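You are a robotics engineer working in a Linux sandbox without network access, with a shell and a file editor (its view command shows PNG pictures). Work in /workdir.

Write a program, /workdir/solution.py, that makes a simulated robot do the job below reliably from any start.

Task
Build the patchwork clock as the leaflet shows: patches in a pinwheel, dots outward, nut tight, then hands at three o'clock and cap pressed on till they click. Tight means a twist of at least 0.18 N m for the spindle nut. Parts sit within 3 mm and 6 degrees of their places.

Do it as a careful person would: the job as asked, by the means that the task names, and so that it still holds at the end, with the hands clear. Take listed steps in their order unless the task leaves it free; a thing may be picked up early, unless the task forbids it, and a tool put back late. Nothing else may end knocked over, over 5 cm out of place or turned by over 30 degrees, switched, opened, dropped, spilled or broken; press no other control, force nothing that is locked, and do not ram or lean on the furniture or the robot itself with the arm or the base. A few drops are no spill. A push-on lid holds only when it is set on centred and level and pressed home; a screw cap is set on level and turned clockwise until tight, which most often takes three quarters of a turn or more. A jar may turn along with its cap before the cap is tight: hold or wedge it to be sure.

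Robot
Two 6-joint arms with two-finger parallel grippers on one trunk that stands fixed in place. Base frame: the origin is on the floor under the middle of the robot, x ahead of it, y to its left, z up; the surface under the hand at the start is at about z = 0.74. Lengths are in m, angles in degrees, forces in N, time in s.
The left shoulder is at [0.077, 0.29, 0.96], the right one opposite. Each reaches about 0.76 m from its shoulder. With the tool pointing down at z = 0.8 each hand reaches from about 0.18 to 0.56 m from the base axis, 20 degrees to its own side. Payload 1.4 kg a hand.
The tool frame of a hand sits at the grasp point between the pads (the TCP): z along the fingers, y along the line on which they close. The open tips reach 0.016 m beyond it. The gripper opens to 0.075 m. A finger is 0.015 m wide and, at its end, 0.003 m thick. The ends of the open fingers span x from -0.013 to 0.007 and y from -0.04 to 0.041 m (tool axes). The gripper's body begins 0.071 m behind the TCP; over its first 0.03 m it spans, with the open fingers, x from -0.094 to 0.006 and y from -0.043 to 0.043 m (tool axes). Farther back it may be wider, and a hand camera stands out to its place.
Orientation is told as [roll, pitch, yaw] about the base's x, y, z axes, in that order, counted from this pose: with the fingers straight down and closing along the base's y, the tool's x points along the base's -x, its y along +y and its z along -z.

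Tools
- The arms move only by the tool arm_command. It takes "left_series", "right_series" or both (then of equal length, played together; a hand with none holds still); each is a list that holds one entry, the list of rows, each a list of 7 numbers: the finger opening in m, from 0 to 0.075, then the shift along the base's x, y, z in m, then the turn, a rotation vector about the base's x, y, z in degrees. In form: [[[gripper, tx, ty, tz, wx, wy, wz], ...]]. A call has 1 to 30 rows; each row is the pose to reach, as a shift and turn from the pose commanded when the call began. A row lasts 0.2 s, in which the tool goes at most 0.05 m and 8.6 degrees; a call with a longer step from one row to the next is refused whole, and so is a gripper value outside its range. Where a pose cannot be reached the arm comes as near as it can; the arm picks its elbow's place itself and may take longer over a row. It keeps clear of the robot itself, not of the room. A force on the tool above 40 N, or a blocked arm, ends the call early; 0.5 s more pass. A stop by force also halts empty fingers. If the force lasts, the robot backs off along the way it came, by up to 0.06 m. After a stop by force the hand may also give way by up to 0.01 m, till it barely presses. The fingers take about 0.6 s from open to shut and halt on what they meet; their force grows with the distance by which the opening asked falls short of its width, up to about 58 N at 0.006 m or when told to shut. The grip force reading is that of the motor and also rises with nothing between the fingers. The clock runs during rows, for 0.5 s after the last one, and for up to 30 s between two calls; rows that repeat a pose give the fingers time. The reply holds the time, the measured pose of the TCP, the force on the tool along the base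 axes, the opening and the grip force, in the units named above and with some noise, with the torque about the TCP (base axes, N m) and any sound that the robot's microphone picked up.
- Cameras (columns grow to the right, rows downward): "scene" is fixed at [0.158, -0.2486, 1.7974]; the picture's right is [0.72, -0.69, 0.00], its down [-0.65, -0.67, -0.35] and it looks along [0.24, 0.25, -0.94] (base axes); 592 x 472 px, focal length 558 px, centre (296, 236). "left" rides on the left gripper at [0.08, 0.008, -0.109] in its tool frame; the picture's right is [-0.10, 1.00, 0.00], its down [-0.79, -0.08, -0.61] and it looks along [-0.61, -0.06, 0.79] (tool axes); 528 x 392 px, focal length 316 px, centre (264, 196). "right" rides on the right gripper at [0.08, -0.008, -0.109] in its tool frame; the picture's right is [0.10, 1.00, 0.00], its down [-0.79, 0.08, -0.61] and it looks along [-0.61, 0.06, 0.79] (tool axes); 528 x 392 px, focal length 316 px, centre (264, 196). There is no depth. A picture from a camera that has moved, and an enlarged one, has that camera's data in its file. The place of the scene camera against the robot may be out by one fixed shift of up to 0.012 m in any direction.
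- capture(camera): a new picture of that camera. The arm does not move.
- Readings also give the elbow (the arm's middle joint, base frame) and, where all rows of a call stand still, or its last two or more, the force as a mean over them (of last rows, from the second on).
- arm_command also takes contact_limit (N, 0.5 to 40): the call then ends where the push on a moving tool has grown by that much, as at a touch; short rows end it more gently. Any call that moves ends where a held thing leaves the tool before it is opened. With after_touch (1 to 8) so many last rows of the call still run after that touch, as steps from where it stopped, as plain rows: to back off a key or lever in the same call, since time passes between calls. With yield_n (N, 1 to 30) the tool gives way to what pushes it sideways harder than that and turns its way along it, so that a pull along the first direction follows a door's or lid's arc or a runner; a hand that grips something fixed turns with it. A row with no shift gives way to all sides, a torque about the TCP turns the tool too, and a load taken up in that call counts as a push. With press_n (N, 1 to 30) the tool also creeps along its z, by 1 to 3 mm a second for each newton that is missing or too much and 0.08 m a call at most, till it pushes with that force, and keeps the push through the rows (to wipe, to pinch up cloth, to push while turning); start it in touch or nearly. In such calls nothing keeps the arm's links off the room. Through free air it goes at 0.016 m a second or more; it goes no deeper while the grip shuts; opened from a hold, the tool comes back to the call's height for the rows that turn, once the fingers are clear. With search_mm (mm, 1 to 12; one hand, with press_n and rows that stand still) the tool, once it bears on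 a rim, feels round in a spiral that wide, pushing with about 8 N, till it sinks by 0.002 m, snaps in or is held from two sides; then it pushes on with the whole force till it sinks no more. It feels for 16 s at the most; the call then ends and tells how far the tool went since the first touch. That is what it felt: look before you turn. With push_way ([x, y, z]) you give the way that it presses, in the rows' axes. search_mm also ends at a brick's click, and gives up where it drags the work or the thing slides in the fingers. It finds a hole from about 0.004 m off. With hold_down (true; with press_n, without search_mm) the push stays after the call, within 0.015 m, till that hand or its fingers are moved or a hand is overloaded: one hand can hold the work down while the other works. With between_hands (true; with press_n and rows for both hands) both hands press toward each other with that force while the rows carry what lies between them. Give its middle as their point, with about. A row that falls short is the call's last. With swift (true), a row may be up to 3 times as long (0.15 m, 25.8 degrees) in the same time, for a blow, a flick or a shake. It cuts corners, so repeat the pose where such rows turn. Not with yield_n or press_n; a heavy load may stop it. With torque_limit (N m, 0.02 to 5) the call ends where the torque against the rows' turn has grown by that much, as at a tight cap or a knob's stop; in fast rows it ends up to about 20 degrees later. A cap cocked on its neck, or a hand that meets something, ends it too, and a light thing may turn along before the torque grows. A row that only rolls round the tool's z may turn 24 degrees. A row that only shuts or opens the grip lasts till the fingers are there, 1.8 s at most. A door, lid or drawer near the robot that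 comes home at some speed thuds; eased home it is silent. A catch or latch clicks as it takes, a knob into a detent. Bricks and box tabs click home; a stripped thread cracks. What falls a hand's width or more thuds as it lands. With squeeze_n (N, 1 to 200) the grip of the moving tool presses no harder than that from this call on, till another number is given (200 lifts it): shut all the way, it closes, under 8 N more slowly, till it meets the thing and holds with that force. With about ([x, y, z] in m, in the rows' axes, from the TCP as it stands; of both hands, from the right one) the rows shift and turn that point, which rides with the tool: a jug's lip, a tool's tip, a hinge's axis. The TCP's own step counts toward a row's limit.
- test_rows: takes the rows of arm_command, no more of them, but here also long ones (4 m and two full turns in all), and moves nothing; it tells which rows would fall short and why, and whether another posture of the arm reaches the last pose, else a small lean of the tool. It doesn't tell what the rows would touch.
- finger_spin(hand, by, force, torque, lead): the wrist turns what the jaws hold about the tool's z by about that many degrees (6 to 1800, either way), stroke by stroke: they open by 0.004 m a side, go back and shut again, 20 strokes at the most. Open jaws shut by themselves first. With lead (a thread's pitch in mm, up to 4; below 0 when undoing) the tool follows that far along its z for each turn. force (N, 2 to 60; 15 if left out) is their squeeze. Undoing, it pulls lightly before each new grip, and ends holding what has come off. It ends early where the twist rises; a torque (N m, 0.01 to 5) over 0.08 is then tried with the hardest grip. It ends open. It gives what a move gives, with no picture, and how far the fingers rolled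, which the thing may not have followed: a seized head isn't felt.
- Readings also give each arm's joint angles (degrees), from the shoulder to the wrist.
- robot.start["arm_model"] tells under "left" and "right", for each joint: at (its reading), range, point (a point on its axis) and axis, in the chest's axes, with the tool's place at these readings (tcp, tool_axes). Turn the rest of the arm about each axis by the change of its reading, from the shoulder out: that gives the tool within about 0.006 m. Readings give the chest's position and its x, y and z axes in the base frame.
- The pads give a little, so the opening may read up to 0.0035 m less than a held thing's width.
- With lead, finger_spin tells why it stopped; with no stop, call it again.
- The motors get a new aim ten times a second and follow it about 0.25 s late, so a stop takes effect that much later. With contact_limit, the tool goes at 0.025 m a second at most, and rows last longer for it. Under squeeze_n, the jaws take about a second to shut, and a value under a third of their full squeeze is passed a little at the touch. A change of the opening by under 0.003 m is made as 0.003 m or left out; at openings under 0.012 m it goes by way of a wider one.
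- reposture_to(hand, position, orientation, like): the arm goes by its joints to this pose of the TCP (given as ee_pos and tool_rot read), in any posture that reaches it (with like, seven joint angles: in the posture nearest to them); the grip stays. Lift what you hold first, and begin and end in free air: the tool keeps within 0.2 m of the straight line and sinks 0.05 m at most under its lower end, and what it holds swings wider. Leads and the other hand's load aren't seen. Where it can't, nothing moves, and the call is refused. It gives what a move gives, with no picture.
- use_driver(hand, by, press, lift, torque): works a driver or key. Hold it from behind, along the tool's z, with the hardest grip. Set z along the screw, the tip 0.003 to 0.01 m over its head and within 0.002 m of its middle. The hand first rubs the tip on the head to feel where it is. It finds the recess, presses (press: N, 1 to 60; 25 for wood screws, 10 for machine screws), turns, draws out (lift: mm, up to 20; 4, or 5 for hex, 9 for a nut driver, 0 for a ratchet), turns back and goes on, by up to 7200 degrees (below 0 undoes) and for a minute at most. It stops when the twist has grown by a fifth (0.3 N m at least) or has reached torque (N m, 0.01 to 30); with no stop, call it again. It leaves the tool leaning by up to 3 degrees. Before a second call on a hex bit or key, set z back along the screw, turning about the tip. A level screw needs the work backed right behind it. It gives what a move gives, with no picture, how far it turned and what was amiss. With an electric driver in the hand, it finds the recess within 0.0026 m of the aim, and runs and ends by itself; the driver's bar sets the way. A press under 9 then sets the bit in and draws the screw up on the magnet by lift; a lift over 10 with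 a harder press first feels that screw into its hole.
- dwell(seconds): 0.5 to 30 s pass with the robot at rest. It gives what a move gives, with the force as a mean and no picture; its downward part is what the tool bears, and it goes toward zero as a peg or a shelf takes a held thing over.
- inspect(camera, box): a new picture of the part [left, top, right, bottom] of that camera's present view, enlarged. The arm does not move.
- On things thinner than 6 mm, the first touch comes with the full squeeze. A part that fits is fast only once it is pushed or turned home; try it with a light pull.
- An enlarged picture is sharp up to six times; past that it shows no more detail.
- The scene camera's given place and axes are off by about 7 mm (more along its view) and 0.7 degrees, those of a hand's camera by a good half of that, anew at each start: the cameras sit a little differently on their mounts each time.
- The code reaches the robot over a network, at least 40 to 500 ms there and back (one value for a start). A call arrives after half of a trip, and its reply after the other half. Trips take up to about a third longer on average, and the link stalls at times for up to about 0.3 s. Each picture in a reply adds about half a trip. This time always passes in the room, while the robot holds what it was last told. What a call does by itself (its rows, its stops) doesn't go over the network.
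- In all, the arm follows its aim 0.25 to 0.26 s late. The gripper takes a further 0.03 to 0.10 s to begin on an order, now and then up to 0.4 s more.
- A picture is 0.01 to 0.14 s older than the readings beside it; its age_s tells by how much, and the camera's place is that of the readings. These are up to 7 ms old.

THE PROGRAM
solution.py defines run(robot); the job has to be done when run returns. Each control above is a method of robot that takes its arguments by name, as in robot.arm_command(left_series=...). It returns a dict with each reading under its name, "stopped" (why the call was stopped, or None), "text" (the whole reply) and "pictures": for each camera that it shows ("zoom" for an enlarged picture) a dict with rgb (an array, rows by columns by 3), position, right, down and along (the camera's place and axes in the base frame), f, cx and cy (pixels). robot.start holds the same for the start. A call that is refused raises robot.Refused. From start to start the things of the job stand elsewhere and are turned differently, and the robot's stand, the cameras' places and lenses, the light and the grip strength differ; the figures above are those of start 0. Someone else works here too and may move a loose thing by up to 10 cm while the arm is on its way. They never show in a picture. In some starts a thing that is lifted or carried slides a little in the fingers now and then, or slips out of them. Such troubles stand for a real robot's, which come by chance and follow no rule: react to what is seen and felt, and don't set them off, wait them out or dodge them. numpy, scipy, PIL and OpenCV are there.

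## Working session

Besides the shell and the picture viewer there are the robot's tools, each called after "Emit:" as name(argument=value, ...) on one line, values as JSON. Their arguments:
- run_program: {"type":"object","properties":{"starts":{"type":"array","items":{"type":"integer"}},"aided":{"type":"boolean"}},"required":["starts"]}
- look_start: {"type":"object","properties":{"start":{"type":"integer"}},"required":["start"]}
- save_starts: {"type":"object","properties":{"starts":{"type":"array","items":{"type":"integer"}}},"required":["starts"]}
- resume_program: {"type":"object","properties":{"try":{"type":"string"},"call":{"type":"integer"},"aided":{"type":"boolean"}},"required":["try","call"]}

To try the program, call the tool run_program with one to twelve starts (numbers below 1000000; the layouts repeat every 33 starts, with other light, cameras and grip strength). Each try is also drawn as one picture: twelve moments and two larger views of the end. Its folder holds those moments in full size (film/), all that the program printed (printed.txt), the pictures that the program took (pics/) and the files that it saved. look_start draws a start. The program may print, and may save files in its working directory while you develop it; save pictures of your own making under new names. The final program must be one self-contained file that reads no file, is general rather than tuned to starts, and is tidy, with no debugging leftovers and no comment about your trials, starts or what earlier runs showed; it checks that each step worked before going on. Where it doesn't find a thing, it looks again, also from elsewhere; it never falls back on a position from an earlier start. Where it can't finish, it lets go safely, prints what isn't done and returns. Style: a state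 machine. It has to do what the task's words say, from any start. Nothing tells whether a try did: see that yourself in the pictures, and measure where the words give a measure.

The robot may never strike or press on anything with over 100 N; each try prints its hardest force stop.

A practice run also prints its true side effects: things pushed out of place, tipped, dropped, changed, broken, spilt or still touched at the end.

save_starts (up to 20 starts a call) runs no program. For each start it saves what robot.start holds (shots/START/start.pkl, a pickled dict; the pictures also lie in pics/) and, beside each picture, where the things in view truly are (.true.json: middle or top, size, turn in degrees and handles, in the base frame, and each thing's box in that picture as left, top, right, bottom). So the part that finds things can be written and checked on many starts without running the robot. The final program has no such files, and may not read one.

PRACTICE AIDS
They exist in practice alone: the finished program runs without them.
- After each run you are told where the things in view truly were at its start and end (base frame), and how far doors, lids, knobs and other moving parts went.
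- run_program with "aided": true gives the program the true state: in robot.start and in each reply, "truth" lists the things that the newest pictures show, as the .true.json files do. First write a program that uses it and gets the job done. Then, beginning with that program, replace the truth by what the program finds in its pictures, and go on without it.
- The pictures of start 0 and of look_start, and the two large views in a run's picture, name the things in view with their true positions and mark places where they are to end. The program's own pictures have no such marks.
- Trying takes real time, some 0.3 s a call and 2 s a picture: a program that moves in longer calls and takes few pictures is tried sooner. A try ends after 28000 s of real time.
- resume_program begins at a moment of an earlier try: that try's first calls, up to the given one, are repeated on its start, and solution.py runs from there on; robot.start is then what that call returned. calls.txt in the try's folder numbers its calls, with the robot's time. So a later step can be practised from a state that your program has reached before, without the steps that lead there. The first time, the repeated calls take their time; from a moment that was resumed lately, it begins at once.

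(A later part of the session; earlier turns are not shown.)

Emit:
run_program(starts=[357,358,359,360,361,362,363,364,365,366,367,378])

```text
start 357: the program ran to its end; ended at 1768 s after 1290 calls; force stops 0; side effects: none; picture: runs/081_start357/film.png
truly, at the start (base frame, m): clock board middle [0.508, 0.042, 0.782], turned -88.0 degrees; clock patch middle [0.479, 0.264, 0.758], turned 68.0 degrees; clock patch middle [0.415, 0.373, 0.756], turned -82.0 degrees; clock patch middle [0.6, 0.182, 0.758], turned 109.0 degrees; clock patch middle [0.602, 0.324, 0.758], turned -115.0 degrees; hour strip middle [0.569, -0.211, 0.753], turned 112.0 degrees; hour strip middle [0.596, -0.095, 0.753], turned 133.0 degrees; hour strip middle [0.634, -0.207, 0.753], turned 20.0 degrees; hour strip middle [0.632, -0.264, 0.753], turned -89.0 degrees; centre square middle [0.477, -0.133, 0.755], turned 163.0 degrees; spindle nut middle [0.517, -0.132, 0.75], turned 173.0 degrees; hour hand middle [0.435, -0.114, 0.757], turned -90.0 degrees; minute hand middle [0.403, -0.253, 0.746], turned 173.0 degrees; spindle cap middle [0.499, -0.241, 0.752], turned 64.0 degrees; clock parts board middle [0.53, -0.18, 0.746], turned -90.0 degrees; patch board middle [0.515, 0.265, 0.743], turned -90.0 degrees
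truly, at the end (base frame, m): clock board middle [0.506, 0.042, 0.782], turned -88.0 degrees; clock patch middle [0.533, 0.084, 0.776], turned -88.0 degrees; clock patch middle [0.536, 0.003, 0.776], turned -178.0 degrees; clock patch middle [0.455, 0.0, 0.776], turned 92.0 degrees; clock patch middle [0.452, 0.081, 0.776], turned 2.0 degrees; hour strip middle [0.493, 0.082, 0.771], turned 2.0 degrees; hour strip middle [0.496, 0.001, 0.771], turned -178.0 degrees; hour strip middle [0.454, 0.041, 0.771], turned 92.0 degrees; hour strip middle [0.535, 0.044, 0.771], turned -88.0 degrees; centre square middle [0.494, 0.042, 0.779], turned -178.0 degrees; spindle nut middle [0.494, 0.042, 0.792], turned -173.0 degrees; hour hand middle [0.495, 0.023, 0.803], turned -88.0 degrees; minute hand middle [0.524, 0.043, 0.813], turned -88.0 degrees; spindle cap middle [0.494, 0.042, 0.825], turned 127.0 degrees; patch board middle [0.515, 0.265, 0.743], turned -90.0 degrees; clock parts board middle [0.53, -0.18, 0.746], turned -90.0 degrees
The clock is built.

start 358: the program ran to its end; ended at 1919 s after 1468 calls; force stops 0; side effects: none; picture: runs/081_start358/film.png
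truly, at the start (base frame, m): clock board middle [0.507, 0.1, 0.782], turned -90.0 degrees; clock patch middle [0.472, 0.297, 0.758], turned -169.0 degrees; clock patch middle [0.48, 0.441, 0.755], turned -120.0 degrees; clock patch middle [0.631, 0.244, 0.755], turned -118.0 degrees; clock patch middle [0.603, 0.353, 0.758], turned -111.0 degrees; hour strip middle [0.561, -0.023, 0.753], turned 140.0 degrees; hour strip middle [0.6, -0.102, 0.753], turned -90.0 degrees; hour strip middle [0.6, -0.158, 0.753], turned -90.0 degrees; hour strip middle [0.6, -0.214, 0.753], turned -90.0 degrees; centre square middle [0.46, -0.027, 0.755], turned -155.0 degrees; spindle nut middle [0.513, -0.157, 0.75], turned -94.0 degrees; hour hand middle [0.412, -0.094, 0.75], turned -81.0 degrees; minute hand middle [0.298, -0.209, 0.744], turned -175.0 degrees; spindle cap middle [0.521, -0.234, 0.752], turned -170.0 degrees; patch board middle [0.515, 0.322, 0.743], turned -90.0 degrees
truly, at the end (base frame, m): clock board middle [0.507, 0.1, 0.782], turned -90.0 degrees; clock patch middle [0.536, 0.14, 0.776], turned -90.0 degrees; clock patch middle [0.535, 0.059, 0.776], turned -180.0 degrees; clock patch middle [0.455, 0.06, 0.776], turned 90.0 degrees; clock patch middle [0.455, 0.14, 0.776], turned 0.0 degrees; hour strip middle [0.455, 0.1, 0.771], turned 90.0 degrees; hour strip middle [0.495, 0.141, 0.771], turned 0.0 degrees; hour strip middle [0.535, 0.1, 0.771], turned -90.0 degrees; hour strip middle [0.495, 0.06, 0.771], turned 180.0 degrees; centre square middle [0.495, 0.101, 0.779], turned -93.0 degrees; spindle nut middle [0.495, 0.1, 0.792], turned -58.0 degrees; hour hand middle [0.495, 0.082, 0.803], turned -90.0 degrees; minute hand middle [0.525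, 0.1, 0.813], turned -90.0 degrees; spindle cap middle [0.495, 0.1, 0.825], turned -116.0 degrees; patch board middle [0.515, 0.322, 0.743], turned -90.0 degrees; clock parts board middle [0.53, -0.13, 0.746], turned -90.0 degrees
The clock is built.

start 359: the program ran to its end; ended at 1471 s after 1245 calls; force stops 0; side effects: none; picture: runs/081_start359/film.png
truly, at the start (base frame, m): clock board middle [0.391, 0.044, 0.782], turned 82.0 degrees; clock patch middle [0.382, 0.22, 0.758], turned -84.0 degrees; clock patch middle [0.407, 0.347, 0.758], turned 123.0 degrees; clock patch middle [0.581, 0.18, 0.755], turned 158.0 degrees; clock patch middle [0.532, 0.348, 0.758], turned 137.0 degrees; hour strip middle [0.569, -0.071, 0.753], turned 64.0 degrees; hour strip middle [0.52, -0.146, 0.753], turned 90.0 degrees; hour strip middle [0.55, -0.208, 0.753], turned -90.0 degrees; hour strip middle [0.55, -0.264, 0.753], turned -90.0 degrees; centre square middle [0.413, -0.158, 0.755], turned 8.0 degrees; spindle nut middle [0.46, -0.18, 0.75], turned 180.0 degrees; hour hand middle [0.373, -0.11, 0.757], turned 22.0 degrees; minute hand middle [0.297, -0.208, 0.744], turned -158.0 degrees; spindle cap middle [0.475, -0.26, 0.752], turned -47.0 degrees; patch board middle [0.465, 0.265, 0.743], turned -90.0 degrees; clock parts board middle [0.48, -0.18, 0.746], turned -90.0 degrees
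truly, at the end (base frame, m): clock board middle [0.391, 0.044, 0.782], turned 82.0 degrees; clock patch middle [0.358, 0.008, 0.776], turned 82.0 degrees; clock patch middle [0.369, 0.088, 0.776], turned -8.0 degrees; clock patch middle [0.449, 0.077, 0.776], turned -98.0 degrees; clock patch middle [0.438, -0.003, 0.776], turned 172.0 degrees; hour strip middle [0.398, 0.003, 0.771], turned 173.0 degrees; hour strip middle [0.363, 0.048, 0.771], turned 82.0 degrees; hour strip middle [0.443, 0.037, 0.771], turned -98.0 degrees; hour strip middle [0.409, 0.083, 0.771], turned -7.0 degrees; centre square middle [0.403, 0.043, 0.779], turned 82.0 degrees; spindle nut middle [0.403, 0.043, 0.792], turned -64.0 degrees; hour hand middle [0.406, 0.061, 0.803], turned 82.0 degrees; minute hand middle [0.374, 0.047, 0.813], turned 82.0 degrees; spindle cap middle [0.403, 0.043, 0.825], turned 68.0 degrees; patch board middle [0.465, 0.265, 0.743], turned -90.0 degrees; clock parts board middle [0.48, -0.18, 0.746], turned -90.0 degrees
The clock is built.

start 360: the program ran to its end; ended at 2145 s after 1431 calls; force stops 0; side effects: none; picture: runs/081_start360/film.png
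truly, at the start (base frame, m): clock board middle [0.492, 0.05, 0.782], turned 86.0 degrees; clock patch middle [0.359, 0.263, 0.757], turned 56.0 degrees; clock patch middle [0.377, 0.361, 0.758], turned -102.0 degrees; clock patch middle [0.523, 0.245, 0.758], turned 133.0 degrees; clock patch middle [0.595, 0.342, 0.752], turned 69.0 degrees; hour strip middle [0.52, -0.097, 0.753], turned 124.0 degrees; hour strip middle [0.45, -0.235, 0.753], turned -74.0 degrees; hour strip middle [0.56, -0.221, 0.753], turned -96.0 degrees; hour strip middle [0.519, -0.286, 0.753], turned -2.0 degrees; centre square middle [0.445, -0.083, 0.755], turned 127.0 degrees; spindle nut middle [0.464, -0.149, 0.75], turned -94.0 degrees; hour hand middle [0.402, -0.101, 0.754], turned -79.0 degrees; minute hand middle [0.354, -0.18, 0.748], turned -29.0 degrees; spindle cap middle [0.479, -0.282, 0.752], turned 104.0 degrees; clock parts board middle [0.482, -0.178, 0.746], turned -88.0 degrees; patch board middle [0.465, 0.265, 0.743], turned -90.0 degrees
truly, at the end (base frame, m): clock board middle [0.489, 0.05, 0.782], turned 87.0 degrees; clock patch middle [0.458, 0.011, 0.776], turned 87.0 degrees; clock patch middle [0.463, 0.092, 0.776], turned -4.0 degrees; clock patch middle [0.544, 0.087, 0.776], turned -93.0 degrees; clock patch middle [0.539, 0.006, 0.776], turned 177.0 degrees; hour strip middle [0.498, 0.008, 0.771], turned 177.0 degrees; hour strip middle [0.504, 0.089, 0.771], turned -3.0 degrees; hour strip middle [0.541, 0.046, 0.771], turned -93.0 degrees; hour strip middle [0.461, 0.052, 0.771], turned 86.0 degrees; centre square middle [0.501, 0.049, 0.779], turned 175.0 degrees; spindle nut middle [0.501, 0.049, 0.792], turned -72.0 degrees; hour hand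 middle [0.502, 0.067, 0.803], turned 87.0 degrees; minute hand middle [0.471, 0.051, 0.813], turned 86.0 degrees; spindle cap middle [0.501, 0.049, 0.825], turned -168.0 degrees; patch board middle [0.465, 0.265, 0.743], turned -90.0 degrees; clock parts board middle [0.482, -0.178, 0.746], turned -88.0 degrees
The clock is built.

start 361: the program ran to its end; ended at 2363 s after 1498 calls; force stops 0; side effects: none; picture: runs/081_start361/film.png
truly, at the start (base frame, m): clock board middle [0.541, 0.038, 0.782], turned -86.0 degrees; clock patch middle [0.464, 0.183, 0.758], turned 84.0 degrees; clock patch middle [0.473, 0.369, 0.757], turned 152.0 degrees; clock patch middle [0.565, 0.215, 0.758], turned 180.0 degrees; clock patch middle [0.649, 0.337, 0.752], turned -105.0 degrees; hour strip middle [0.522, -0.097, 0.753], turned -149.0 degrees; hour strip middle [0.596, -0.166, 0.753], turned -91.0 degrees; hour strip middle [0.567, -0.219, 0.753], turned -28.0 degrees; hour strip middle [0.594, -0.278, 0.753], turned -91.0 degrees; centre square middle [0.494, -0.213, 0.755], turned -97.0 degrees; spindle nut middle [0.501, -0.169, 0.75], turned -161.0 degrees; hour hand middle [0.438, -0.093, 0.76], turned -171.0 degrees; minute hand middle [0.289, -0.19, 0.744], turned 68.0 degrees; spindle cap middle [0.504, -0.262, 0.752], turned 179.0 degrees; patch board middle [0.515, 0.265, 0.743], turned -90.0 degrees
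truly, at the end (base frame, m): clock board middle [0.533, 0.041, 0.782], turned -83.0 degrees; clock patch middle [0.557, 0.084, 0.776], turned -83.0 degrees; clock patch middle [0.566, 0.004, 0.776], turned -174.0 degrees; clock patch middle [0.485, -0.006, 0.776], turned 96.0 degrees; clock patch middle [0.476, 0.075, 0.776], turned 6.0 degrees; hour strip middle [0.561, 0.044, 0.771], turned -83.0 degrees; hour strip middle [0.516, 0.079, 0.771], turned 7.0 degrees; hour strip middle [0.481, 0.035, 0.771], turned 97.0 degrees; hour strip middle [0.526, -0.001, 0.771], turned -173.0 degrees; centre square middle [0.521, 0.039, 0.779], turned -171.0 degrees; spindle nut middle [0.521, 0.039, 0.792], turned -143.0 degrees; hour hand middle [0.523, 0.021, 0.803], turned -84.0 degrees; minute hand middle [0.551, 0.043, 0.813], turned -83.0 degrees; spindle cap middle [0.521, 0.039, 0.825], turned -123.0 degrees; patch board middle [0.515, 0.265, 0.743], turned -90.0 degrees; clock parts board middle [0.526, -0.192, 0.746], turned -91.0 degrees
The clock is built.

start 362: the program ran to its end; ended at 1665 s after 1329 calls; force stops 0; side effects: none; picture: runs/081_start362/film.png
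truly, at the start (base frame, m): clock board middle [0.474, 0.096, 0.782], turned -91.0 degrees; clock patch middle [0.373, 0.25, 0.758], turned 78.0 degrees; clock patch middle [0.429, 0.435, 0.755], turned -23.0 degrees; clock patch middle [0.596, 0.292, 0.752], turned 2.0 degrees; clock patch middle [0.547, 0.39, 0.758], turned -91.0 degrees; hour strip middle [0.526, -0.041, 0.753], turned 82.0 degrees; hour strip middle [0.522, -0.097, 0.753], turned -59.0 degrees; hour strip middle [0.535, -0.169, 0.753], turned 96.0 degrees; hour strip middle [0.553, -0.206, 0.753], turned -88.0 degrees; centre square middle [0.455, -0.199, 0.755], turned -68.0 degrees; spindle nut middle [0.46, -0.125, 0.75], turned -178.0 degrees; hour hand middle [0.377, -0.071, 0.757], turned -153.0 degrees; minute hand middle [0.282, -0.16, 0.744], turned -135.0 degrees; spindle cap middle [0.498, -0.228, 0.752], turned 109.0 degrees; patch board middle [0.449, 0.316, 0.743], turned -95.0 degrees; clock parts board middle [0.48, -0.124, 0.746], turned -88.0 degrees
truly, at the end (base frame, m): clock board middle [0.474, 0.097, 0.782], turned -91.0 degrees; clock patch middle [0.503, 0.137, 0.776], turned -92.0 degrees; clock patch middle [0.502, 0.056, 0.776], turned 179.0 degrees; clock patch middle [0.42, 0.058, 0.776], turned 88.0 degrees; clock patch middle [0.422, 0.139, 0.776], turned -1.0 degrees; hour strip middle [0.461, 0.057, 0.771], turned 178.0 degrees; hour strip middle [0.463, 0.138, 0.771], turned -2.0 degrees; hour strip middle [0.503, 0.096, 0.771], turned -91.0 degrees; hour strip middle [0.422, 0.098, 0.771], turned 89.0 degrees; centre square middle [0.462, 0.097, 0.779], turned 88.0 degrees; spindle nut middle [0.462, 0.097, 0.792], turned 167.0 degrees; hour hand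 middle [0.461, 0.079, 0.803], turned -92.0 degrees; minute hand middle [0.492, 0.097, 0.813], turned -91.0 degrees; spindle cap middle [0.462, 0.097, 0.825], turned 143.0 degrees; patch board middle [0.449, 0.316, 0.743], turned -95.0 degrees; clock parts board middle [0.48, -0.124, 0.746], turned -88.0 degrees
The clock is built.

start 363: the program ran to its end; ended at 1697 s after 1350 calls; force stops 0; side effects: none; picture: runs/081_start363/film.png
truly, at the start (base frame, m): clock board middle [0.452, 0.096, 0.782], turned -92.0 degrees; clock patch middle [0.357, 0.254, 0.756], turned 99.0 degrees; clock patch middle [0.391, 0.432, 0.755], turned 138.0 degrees; clock patch middle [0.544, 0.248, 0.758], turned 166.0 degrees; clock patch middle [0.52, 0.409, 0.758], turned -87.0 degrees; hour strip middle [0.575, -0.072, 0.753], turned -134.0 degrees; hour strip middle [0.478, -0.238, 0.753], turned -103.0 degrees; hour strip middle [0.55, -0.158, 0.753], turned -90.0 degrees; hour strip middle [0.576, -0.215, 0.753], turned 174.0 degrees; centre square middle [0.49, -0.089, 0.755], turned -135.0 degrees; spindle nut middle [0.46, -0.13, 0.75], turned 180.0 degrees; hour hand middle [0.381, -0.059, 0.757], turned 158.0 degrees; minute hand middle [0.347, -0.19, 0.752], turned 90.0 degrees; spindle cap middle [0.496, -0.173, 0.752], turned 54.0 degrees; patch board middle [0.464, 0.317, 0.743], turned -90.0 degrees; clock parts board middle [0.48, -0.13, 0.746], turned -90.0 degrees
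truly, at the end (base frame, m): clock board middle [0.45, 0.096, 0.782], turned -92.0 degrees; clock patch middle [0.48, 0.135, 0.776], turned -92.0 degrees; clock patch middle [0.477, 0.054, 0.776], turned 178.0 degrees; clock patch middle [0.396, 0.058, 0.776], turned 87.0 degrees; clock patch middle [0.399, 0.139, 0.776], turned -3.0 degrees; hour strip middle [0.436, 0.056, 0.771], turned 178.0 degrees; hour strip middle [0.397, 0.098, 0.771], turned 87.0 degrees; hour strip middle [0.44, 0.137, 0.771], turned -2.0 degrees; hour strip middle [0.478, 0.095, 0.771], turned -92.0 degrees; centre square middle [0.438, 0.097, 0.779], turned 176.0 degrees; spindle nut middle [0.438, 0.096, 0.792], turned -166.0 degrees; hour hand middle [0.437, 0.078, 0.803], turned -93.0 degrees; minute hand middle [0.468, 0.095, 0.813], turned -92.0 degrees; patch board middle [0.464, 0.317, 0.743], turned -90.0 degrees; clock parts board middle [0.48, -0.13, 0.746], turned -90.0 degrees
The clock is built.

start 364: the program ran to its end; ended at 1436 s after 1224 calls; force stops 0; side effects: none; picture: runs/081_start364/film.png
truly, at the start (base frame, m): clock board middle [0.443, -0.009, 0.782], turned -89.0 degrees; clock patch middle [0.357, 0.148, 0.756], turned 98.0 degrees; clock patch middle [0.36, 0.234, 0.757], turned -36.0 degrees; clock patch middle [0.574, 0.178, 0.756], turned -179.0 degrees; clock patch middle [0.576, 0.283, 0.756], turned 41.0 degrees; hour strip middle [0.562, -0.136, 0.753], turned -87.0 degrees; hour strip middle [0.55, -0.202, 0.753], turned -90.0 degrees; hour strip middle [0.558, -0.284, 0.753], turned 58.0 degrees; hour strip middle [0.476, -0.258, 0.753], turned -86.0 degrees; centre square middle [0.423, -0.128,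 0.755], turned 49.0 degrees; spindle nut middle [0.458, -0.204, 0.75], turned 125.0 degrees; hour hand middle [0.381, -0.182, 0.757], turned 166.0 degrees; minute hand middle [0.28, -0.267, 0.744], turned -141.0 degrees; spindle cap middle [0.499, -0.336, 0.752], turned -34.0 degrees; clock parts board middle [0.48, -0.23, 0.746], turned -90.0 degrees; patch board middle [0.465, 0.215, 0.743], turned -90.0 degrees
truly, at the end (base frame, m): clock board middle [0.443, -0.009, 0.782], turned -90.0 degrees; clock patch middle [0.471, 0.031, 0.776], turned -90.0 degrees; clock patch middle [0.471, -0.05, 0.776], turned 180.0 degrees; clock patch middle [0.39, -0.049, 0.776], turned 90.0 degrees; clock patch middle [0.39, 0.032, 0.776], turned 0.0 degrees; hour strip middle [0.431, 0.031, 0.771], turned 0.0 degrees; hour strip middle [0.471, -0.009, 0.771], turned -90.0 degrees; hour strip middle [0.431, -0.05, 0.771], turned 180.0 degrees; hour strip middle [0.39, -0.009, 0.771], turned 90.0 degrees; centre square middle [0.43, -0.01, 0.779], turned -179.0 degrees; spindle nut middle [0.431, -0.009, 0.792], turned 154.0 degrees; hour hand middle [0.431, -0.028, 0.803], turned -90.0 degrees; minute hand middle [0.461, -0.009, 0.813], turned -90.0 degrees; spindle cap middle [0.431, -0.009, 0.825], turned 3.0 degrees; clock parts board middle [0.48, -0.23, 0.746], turned -90.0 degrees; patch board middle [0.465, 0.215, 0.743], turned -90.0 degrees
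The clock is built.

start 365: the program ran to its end; ended at 1633 s after 1350 calls; force stops 0; side effects: none; picture: runs/081_start365/film.png
truly, at the start (base frame, m): clock board middle [0.457, 0.05, 0.782], turned -90.0 degrees; clock patch middle [0.378, 0.178, 0.758], turned 12.0 degrees; clock patch middle [0.386, 0.313, 0.758], turned -45.0 degrees; clock patch middle [0.556, 0.25, 0.758], turned -147.0 degrees; clock patch middle [0.496, 0.343, 0.758], turned -60.0 degrees; hour strip middle [0.534, -0.095, 0.753], turned 0.0 degrees; hour strip middle [0.55, -0.152, 0.753], turned -90.0 degrees; hour strip middle [0.55, -0.208, 0.753], turned -90.0 degrees; hour strip middle [0.584, -0.28, 0.753], turned 19.0 degrees; centre square middle [0.478, -0.106, 0.755], turned 73.0 degrees; spindle nut middle [0.46, -0.18, 0.75], turned 180.0 degrees; hour hand middle [0.419, -0.124, 0.75], turned -87.0 degrees; minute hand middle [0.231, -0.169, 0.744], turned -3.0 degrees; spindle cap middle [0.435, -0.266, 0.752], turned -72.0 degrees; clock parts board middle [0.48, -0.18, 0.746], turned -90.0 degrees; patch board middle [0.465, 0.265, 0.743], turned -90.0 degrees
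truly, at the end (base frame, m): clock board middle [0.457, 0.049, 0.782], turned -90.0 degrees; clock patch middle [0.486, 0.09, 0.776], turned -90.0 degrees; clock patch middle [0.486, 0.009, 0.776], turned 180.0 degrees; clock patch middle [0.405, 0.009, 0.776], turned 90.0 degrees; clock patch middle [0.405, 0.09, 0.776], turned 0.0 degrees; hour strip middle [0.405, 0.05, 0.771], turned 89.0 degrees; hour strip middle [0.486, 0.049, 0.771], turned -90.0 degrees; hour strip middle [0.445, 0.09, 0.775], turned 0.0 degrees; hour strip middle [0.445, 0.009, 0.771], turned 180.0 degrees; centre square middle [0.445, 0.049, 0.779], turned 88.0 degrees; spindle nut middle [0.445, 0.049, 0.792], turned -175.0 degrees; hour hand middle [0.445, 0.031, 0.803], turned -90.0 degrees; minute hand middle [0.475, 0.049, 0.813], turned -90.0 degrees; spindle cap middle [0.445, 0.049, 0.825], turned -90.0 degrees; patch board middle [0.465, 0.265, 0.743], turned -90.0 degrees; clock parts board middle [0.479, -0.18, 0.746], turned -90.0 degrees
While in state 'align': the blue patch does not come into line with its seat
The clock is built.

start 366: the program ran to its end; ended at 1689 s after 1381 calls; force stops 0; side effects: none; picture: runs/081_start366/film.png
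truly, at the start (base frame, m): clock board middle [0.504, 0.044, 0.782], turned -99.0 degrees; clock patch middle [0.415, 0.215, 0.758], turned 0.0 degrees; clock patch middle [0.415, 0.315, 0.758], turned -90.0 degrees; clock patch middle [0.561, 0.211, 0.758], turned -113.0 degrees; clock patch middle [0.496, 0.34, 0.758], turned -106.0 degrees; hour strip middle [0.566, -0.09, 0.753], turned 48.0 degrees; hour strip middle [0.55, -0.152, 0.753], turned -90.0 degrees; hour strip middle [0.55, -0.208, 0.753], turned -90.0 degrees; hour strip middle [0.576, -0.257, 0.753], turned -97.0 degrees; centre square middle [0.475, -0.134, 0.755], turned -40.0 degrees; spindle nut middle [0.46, -0.18, 0.75], turned 180.0 degrees; hour hand middle [0.416, -0.108, 0.754], turned 45.0 degrees; minute hand middle [0.355, -0.235, 0.745], turned 93.0 degrees; spindle cap middle [0.46, -0.25, 0.752], turned 180.0 degrees; patch board middle [0.465, 0.265, 0.743], turned -90.0 degrees; clock parts board middle [0.48, -0.18, 0.746], turned -90.0 degrees
truly, at the end (base frame, m): clock board middle [0.501, 0.045, 0.782], turned -96.0 degrees; clock patch middle [0.534, 0.082, 0.776], turned -96.0 degrees; clock patch middle [0.525, 0.002, 0.776], turned 174.0 degrees; clock patch middle [0.445, 0.011, 0.776], turned 84.0 degrees; clock patch middle [0.453, 0.092, 0.776], turned -6.0 degrees; hour strip middle [0.485, 0.006, 0.771], turned 174.0 degrees; hour strip middle [0.449, 0.051, 0.771], turned 84.0 degrees; hour strip middle [0.494, 0.087, 0.771], turned -6.0 degrees; hour strip middle [0.529, 0.042, 0.771], turned -96.0 degrees; centre square middle [0.489, 0.047, 0.779], turned -7.0 degrees; spindle nut middle [0.489, 0.047, 0.792], turned -104.0 degrees; hour hand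 middle [0.487, 0.028, 0.803], turned -96.0 degrees; minute hand middle [0.519, 0.043, 0.813], turned -96.0 degrees; spindle cap middle [0.489, 0.047, 0.825], turned 152.0 degrees; patch board middle [0.465, 0.265, 0.743], turned -90.0 degrees; clock parts board middle [0.48, -0.18, 0.746], turned -90.0 degrees
The clock is built.

start 367: the program ran to its end; ended at 2301 s after 1473 calls; force stops 0; side effects: none; picture: runs/081_start367/film.png
truly, at the start (base frame, m): clock board middle [0.506, 0.156, 0.782], turned -90.0 degrees; clock patch middle [0.422, 0.314, 0.758], turned -28.0 degrees; clock patch middle [0.423, 0.448, 0.758], turned -69.0 degrees; clock patch middle [0.605, 0.317, 0.758], turned 49.0 degrees; clock patch middle [0.625, 0.43, 0.756], turned 113.0 degrees; hour strip middle [0.497, -0.083, 0.753], turned -109.0 degrees; hour strip middle [0.592, -0.057, 0.753], turned -93.0 degrees; hour strip middle [0.589, -0.113, 0.753], turned -93.0 degrees; hour strip middle [0.608, -0.177, 0.753], turned 149.0 degrees; centre square middle [0.483, 0.006, 0.755], turned -124.0 degrees; spindle nut middle [0.534, -0.131, 0.75], turned -6.0 degrees; hour hand middle [0.432, 0.008, 0.757], turned 92.0 degrees; minute hand middle [0.431, -0.143, 0.758], turned 94.0 degrees; spindle cap middle [0.497, -0.15, 0.752], turned 177.0 degrees; patch board middle [0.515, 0.365, 0.743], turned -90.0 degrees; clock parts board middle [0.521, -0.081, 0.746], turned -93.0 degrees
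truly, at the end (base frame, m): clock board middle [0.505, 0.155, 0.782], turned -91.0 degrees; clock patch middle [0.534, 0.194, 0.776], turned -91.0 degrees; clock patch middle [0.532, 0.113, 0.776], turned 179.0 degrees; clock patch middle [0.451, 0.116, 0.776], turned 89.0 degrees; clock patch middle [0.453, 0.196, 0.776], turned -1.0 degrees; hour strip middle [0.533, 0.154, 0.771], turned -91.0 degrees; hour strip middle [0.452, 0.156, 0.771], turned 89.0 degrees; hour strip middle [0.494, 0.195, 0.771], turned -1.0 degrees; hour strip middle [0.492, 0.115, 0.771], turned 179.0 degrees; centre square middle [0.492, 0.155, 0.779], turned -92.0 degrees; spindle nut middle [0.493, 0.155, 0.792], turned 64.0 degrees; hour hand middle [0.492, 0.136, 0.803], turned -91.0 degrees; minute hand middle [0.523, 0.154, 0.813], turned -91.0 degrees; spindle cap middle [0.493, 0.155, 0.825], turned 147.0 degrees; patch board middle [0.515, 0.365, 0.743], turned -90.0 degrees
While in state 'bring': the left arm was stopped: stopped in row 7 (left hand): the held thing left the tool; the commanded pose is now the measured one
The clock is built.

start 378: the program ran to its end; ended at 1425 s after 1210 calls; force stops 0; side effects: none; picture: runs/081_start378/film.png
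truly, at the start (base frame, m): clock board middle [0.493, 0.007, 0.782], turned -85.0 degrees; clock patch middle [0.444, 0.158, 0.758], turned -52.0 degrees; clock patch middle [0.455, 0.303, 0.758], turned 113.0 degrees; clock patch middle [0.636, 0.162, 0.752], turned -169.0 degrees; clock patch middle [0.538, 0.224, 0.758], turned -86.0 degrees; hour strip middle [0.475, -0.146, 0.753], turned 163.0 degrees; hour strip middle [0.637, -0.127, 0.753], turned -103.0 degrees; hour strip middle [0.595, -0.253, 0.753], turned -93.0 degrees; hour strip middle [0.565, -0.326, 0.753], turned -13.0 degrees; centre square middle [0.525, -0.121, 0.755], turned 55.0 degrees; spindle nut middle [0.504, -0.254, 0.75], turned -116.0 degrees; hour hand middle [0.435, -0.149, 0.757], turned -93.0 degrees; minute hand middle [0.429, -0.266, 0.757], turned 177.0 degrees; spindle cap middle [0.508, -0.32, 0.752], turned -11.0 degrees; patch board middle [0.515, 0.215, 0.743], turned -90.0 degrees; clock parts board middle [0.526, -0.221, 0.746], turned -93.0 degrees
truly, at the end (base frame, m): clock board middle [0.493, 0.006, 0.782], turned -85.0 degrees; clock patch middle [0.518, 0.049, 0.776], turned -85.0 degrees; clock patch middle [0.524, -0.032, 0.776], turned -175.0 degrees; clock patch middle [0.444, -0.038, 0.776], turned 95.0 degrees; clock patch middle [0.437, 0.042, 0.776], turned 4.0 degrees; hour strip middle [0.44, 0.002, 0.771], turned 94.0 degrees; hour strip middle [0.521, 0.008, 0.771], turned -85.0 degrees; hour strip middle [0.478, 0.045, 0.771], turned 4.0 degrees; hour strip middle [0.484, -0.036, 0.771], turned -176.0 degrees; centre square middle [0.481, 0.005, 0.779], turned 6.0 degrees; spindle nut middle [0.481, 0.005, 0.792], turned -79.0 degrees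; hour hand middle [0.482, -0.014, 0.803], turned -85.0 degrees; minute hand middle [0.511, 0.007, 0.813], turned -86.0 degrees; spindle cap middle [0.481, 0.005, 0.825], turned 48.0 degrees; patch board middle [0.515, 0.215, 0.743], turned -90.0 degrees; clock parts board middle [0.526, -0.221, 0.746], turned -93.0 degrees
The clock is built.
```

```bash
cd /workdir; ls; cmp solution.py dev/sol_081.py && echo same; wc -l solution.py src/*; ls runs | tail -15; cat runs/081_start365/printed.txt; ls runs/081_start363 runs/081_start363/film
```

```text
dev
pics
runs
shots
solution.py
src
src_c7
src_c8
src_c9
src_ctx10a.tgz
src_ctx11a.tgz
src_ctx11b.tgz
src_ctx12a.tgz
src_ctx12b.tgz
src_ctx12c.tgz
src_ctx13a.tgz
src_ctx13b.tgz
src_ctx14a.tgz
src_ctx14b.tgz
src_ctx14c.tgz
start0
same
   2595 solution.py
      0 src/__pycache__
    159 src/a_geometry.py
    250 src/b_shapes.py
    421 src/c_vision.py
    326 src/d_arm.py
    377 src/e_world.py
    343 src/f_plan.py
    775 src/g_job.py
     81 src/trace_dev.py
   5327 total
078_start345
079_start345
080_start345
081_start357
081_start358
081_start359
081_start360
081_start361
081_start362
081_start363
081_start364
081_start365
081_start366
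081_start367
081_start378
While in state 'align': the blue patch does not come into line with its seat
The clock is built.
runs/081_start363:
calls.txt
film
film.png
pics
printed.txt
solution.py

runs/081_start363/film:
00_0s.png
01_53s.png
02_106s.png
03_152s.png
04_246s.png
05_389s.png
06_597s.png
07_777s.png
08_957s.png
09_1123s.png
10_1385s.png
11_1697s.pngwc: src/__pycache__: Is a directory
```

View /workdir/runs/081_start363/film.png

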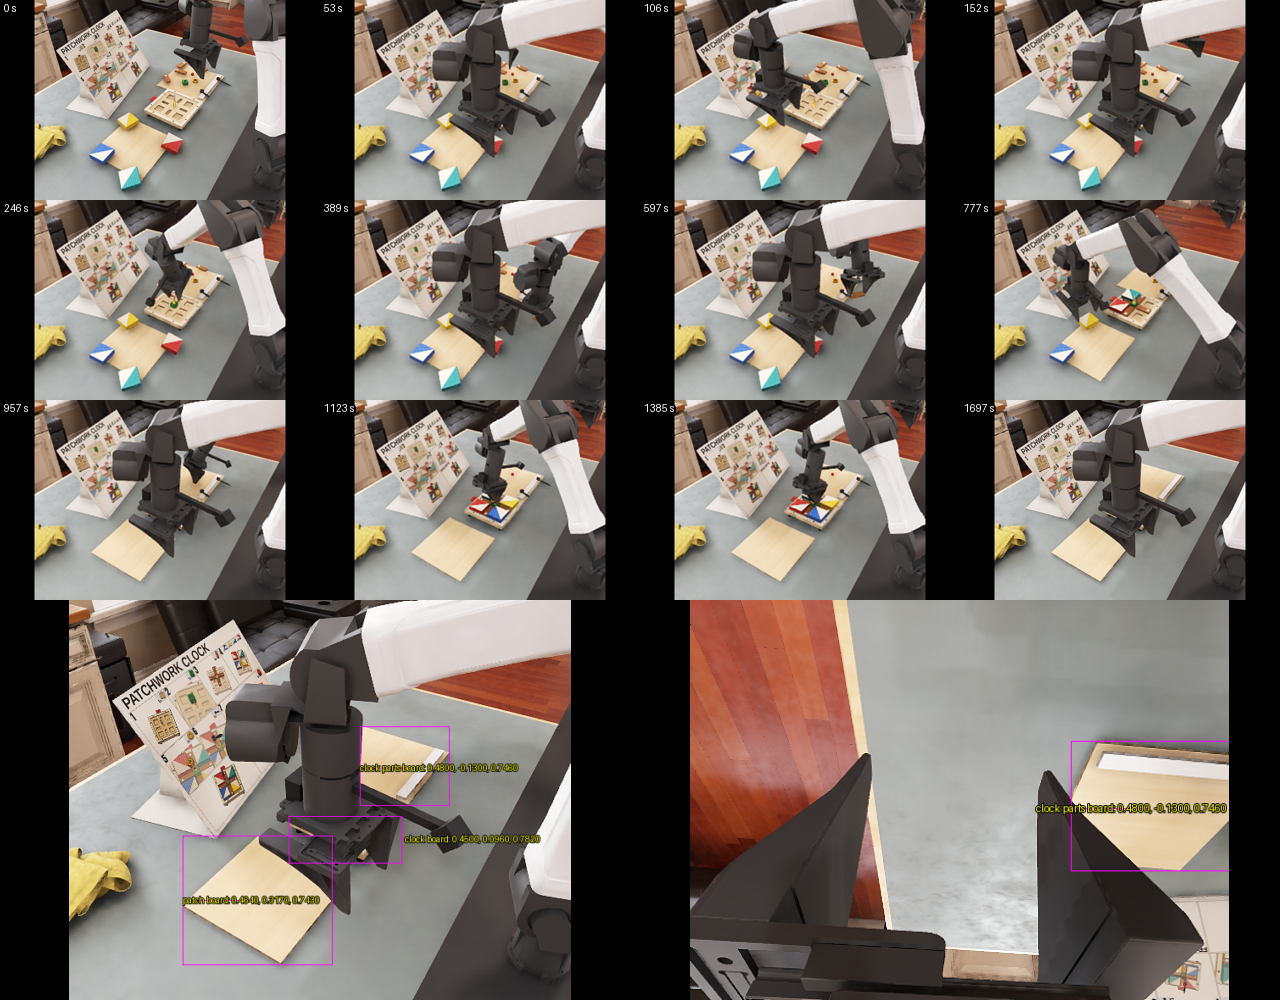

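```bash
cd /workdir; cat dev/pc.py; ls runs/081_start363/pics | tail -12; tail -12 runs/081_start363/calls.txt | cut -c1-200; cat runs/081_start363/printed.txt; wc -l runs/081_start365/calls.txt; ls runs/081_start365/pics | tail -12
```

```text
import json,glob,os,sys,numpy as np
from PIL import Image, ImageDraw
def table(run):
    P=f'/workdir/runs/{run}/'
    calls=[l.split() for l in open(P+'calls.txt')]
    pc=[c for c in calls if c[-1] in('capture','inspect')]
    fs=sorted(glob.glob(P+'pics/*.json'),key=lambda f:int(os.path.basename(f).split('_')[0]))
    fs=fs[-len(pc):]; pc=pc[-len(fs):]
    return [(int(c[0]),float(c[1]),f[:-5]) for f,c in zip(fs,pc)]
if __name__=='__main__':
    run,a,b,n=sys.argv[1],int(sys.argv[2]),int(sys.argv[3]),int(sys.argv[4]); zoom=len(sys.argv)>5
    T=[t for t in table(run) if a<=t[0]<=b and (zoom or 'zoom' not in t[2])]
    T=[T[i] for i in np.unique(np.linspace(0,len(T)-1,n).round().astype(int))]
    cols=6 if len(T)>20 else 5 if len(T)>12 else 4 if len(T)>6 else 3
    w=1584//cols;h=w*392//528
    M=Image.new('RGB',(w*cols,h*((len(T)+cols-1)//cols)))
    for k,(c,t,f) in enumerate(T):
        im=Image.open(f+'.png').convert('RGB').resize((w,h),Image.LANCZOS)
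        d=ImageDraw.Draw(im);d.rectangle((0,h-12,170,h),fill='black');d.text((2,h-12),f'c{c} {t:.0f}s {os.path.basename(f)}',fill='white')
        M.paste(im,((k%cols)*w,(k//cols)*h))
    M.save('/workdir/dev/m1.png')
981_left.json
981_left.png
983_left.json
983_left.png
993_left.json
993_left.png
994_zoom.json
994_zoom.png
996_left.json
996_left.png
998_left.json
998_left.png
1339 1685.1 s inspect
1340 1685.5 s inspect
1341 1686.0 s inspect
1342 1686.1 s inspect
1343 1689.2 s arm_command
1344 1690.0 s reposture_to
1345 1690.1 s capture
1346 1690.4 s inspect
1347 1690.7 s inspect
1348 1691.0 s inspect
1349 1696.4 s arm_command
1350 1697.2 s reposture_to
The clock is built.
1350 runs/081_start365/calls.txt
981_left.json
981_left.png
982_zoom.json
982_zoom.png
984_left.json
984_left.png
986_left.json
986_left.png
997_left.json
997_left.png
998_zoom.json
998_zoom.png
```

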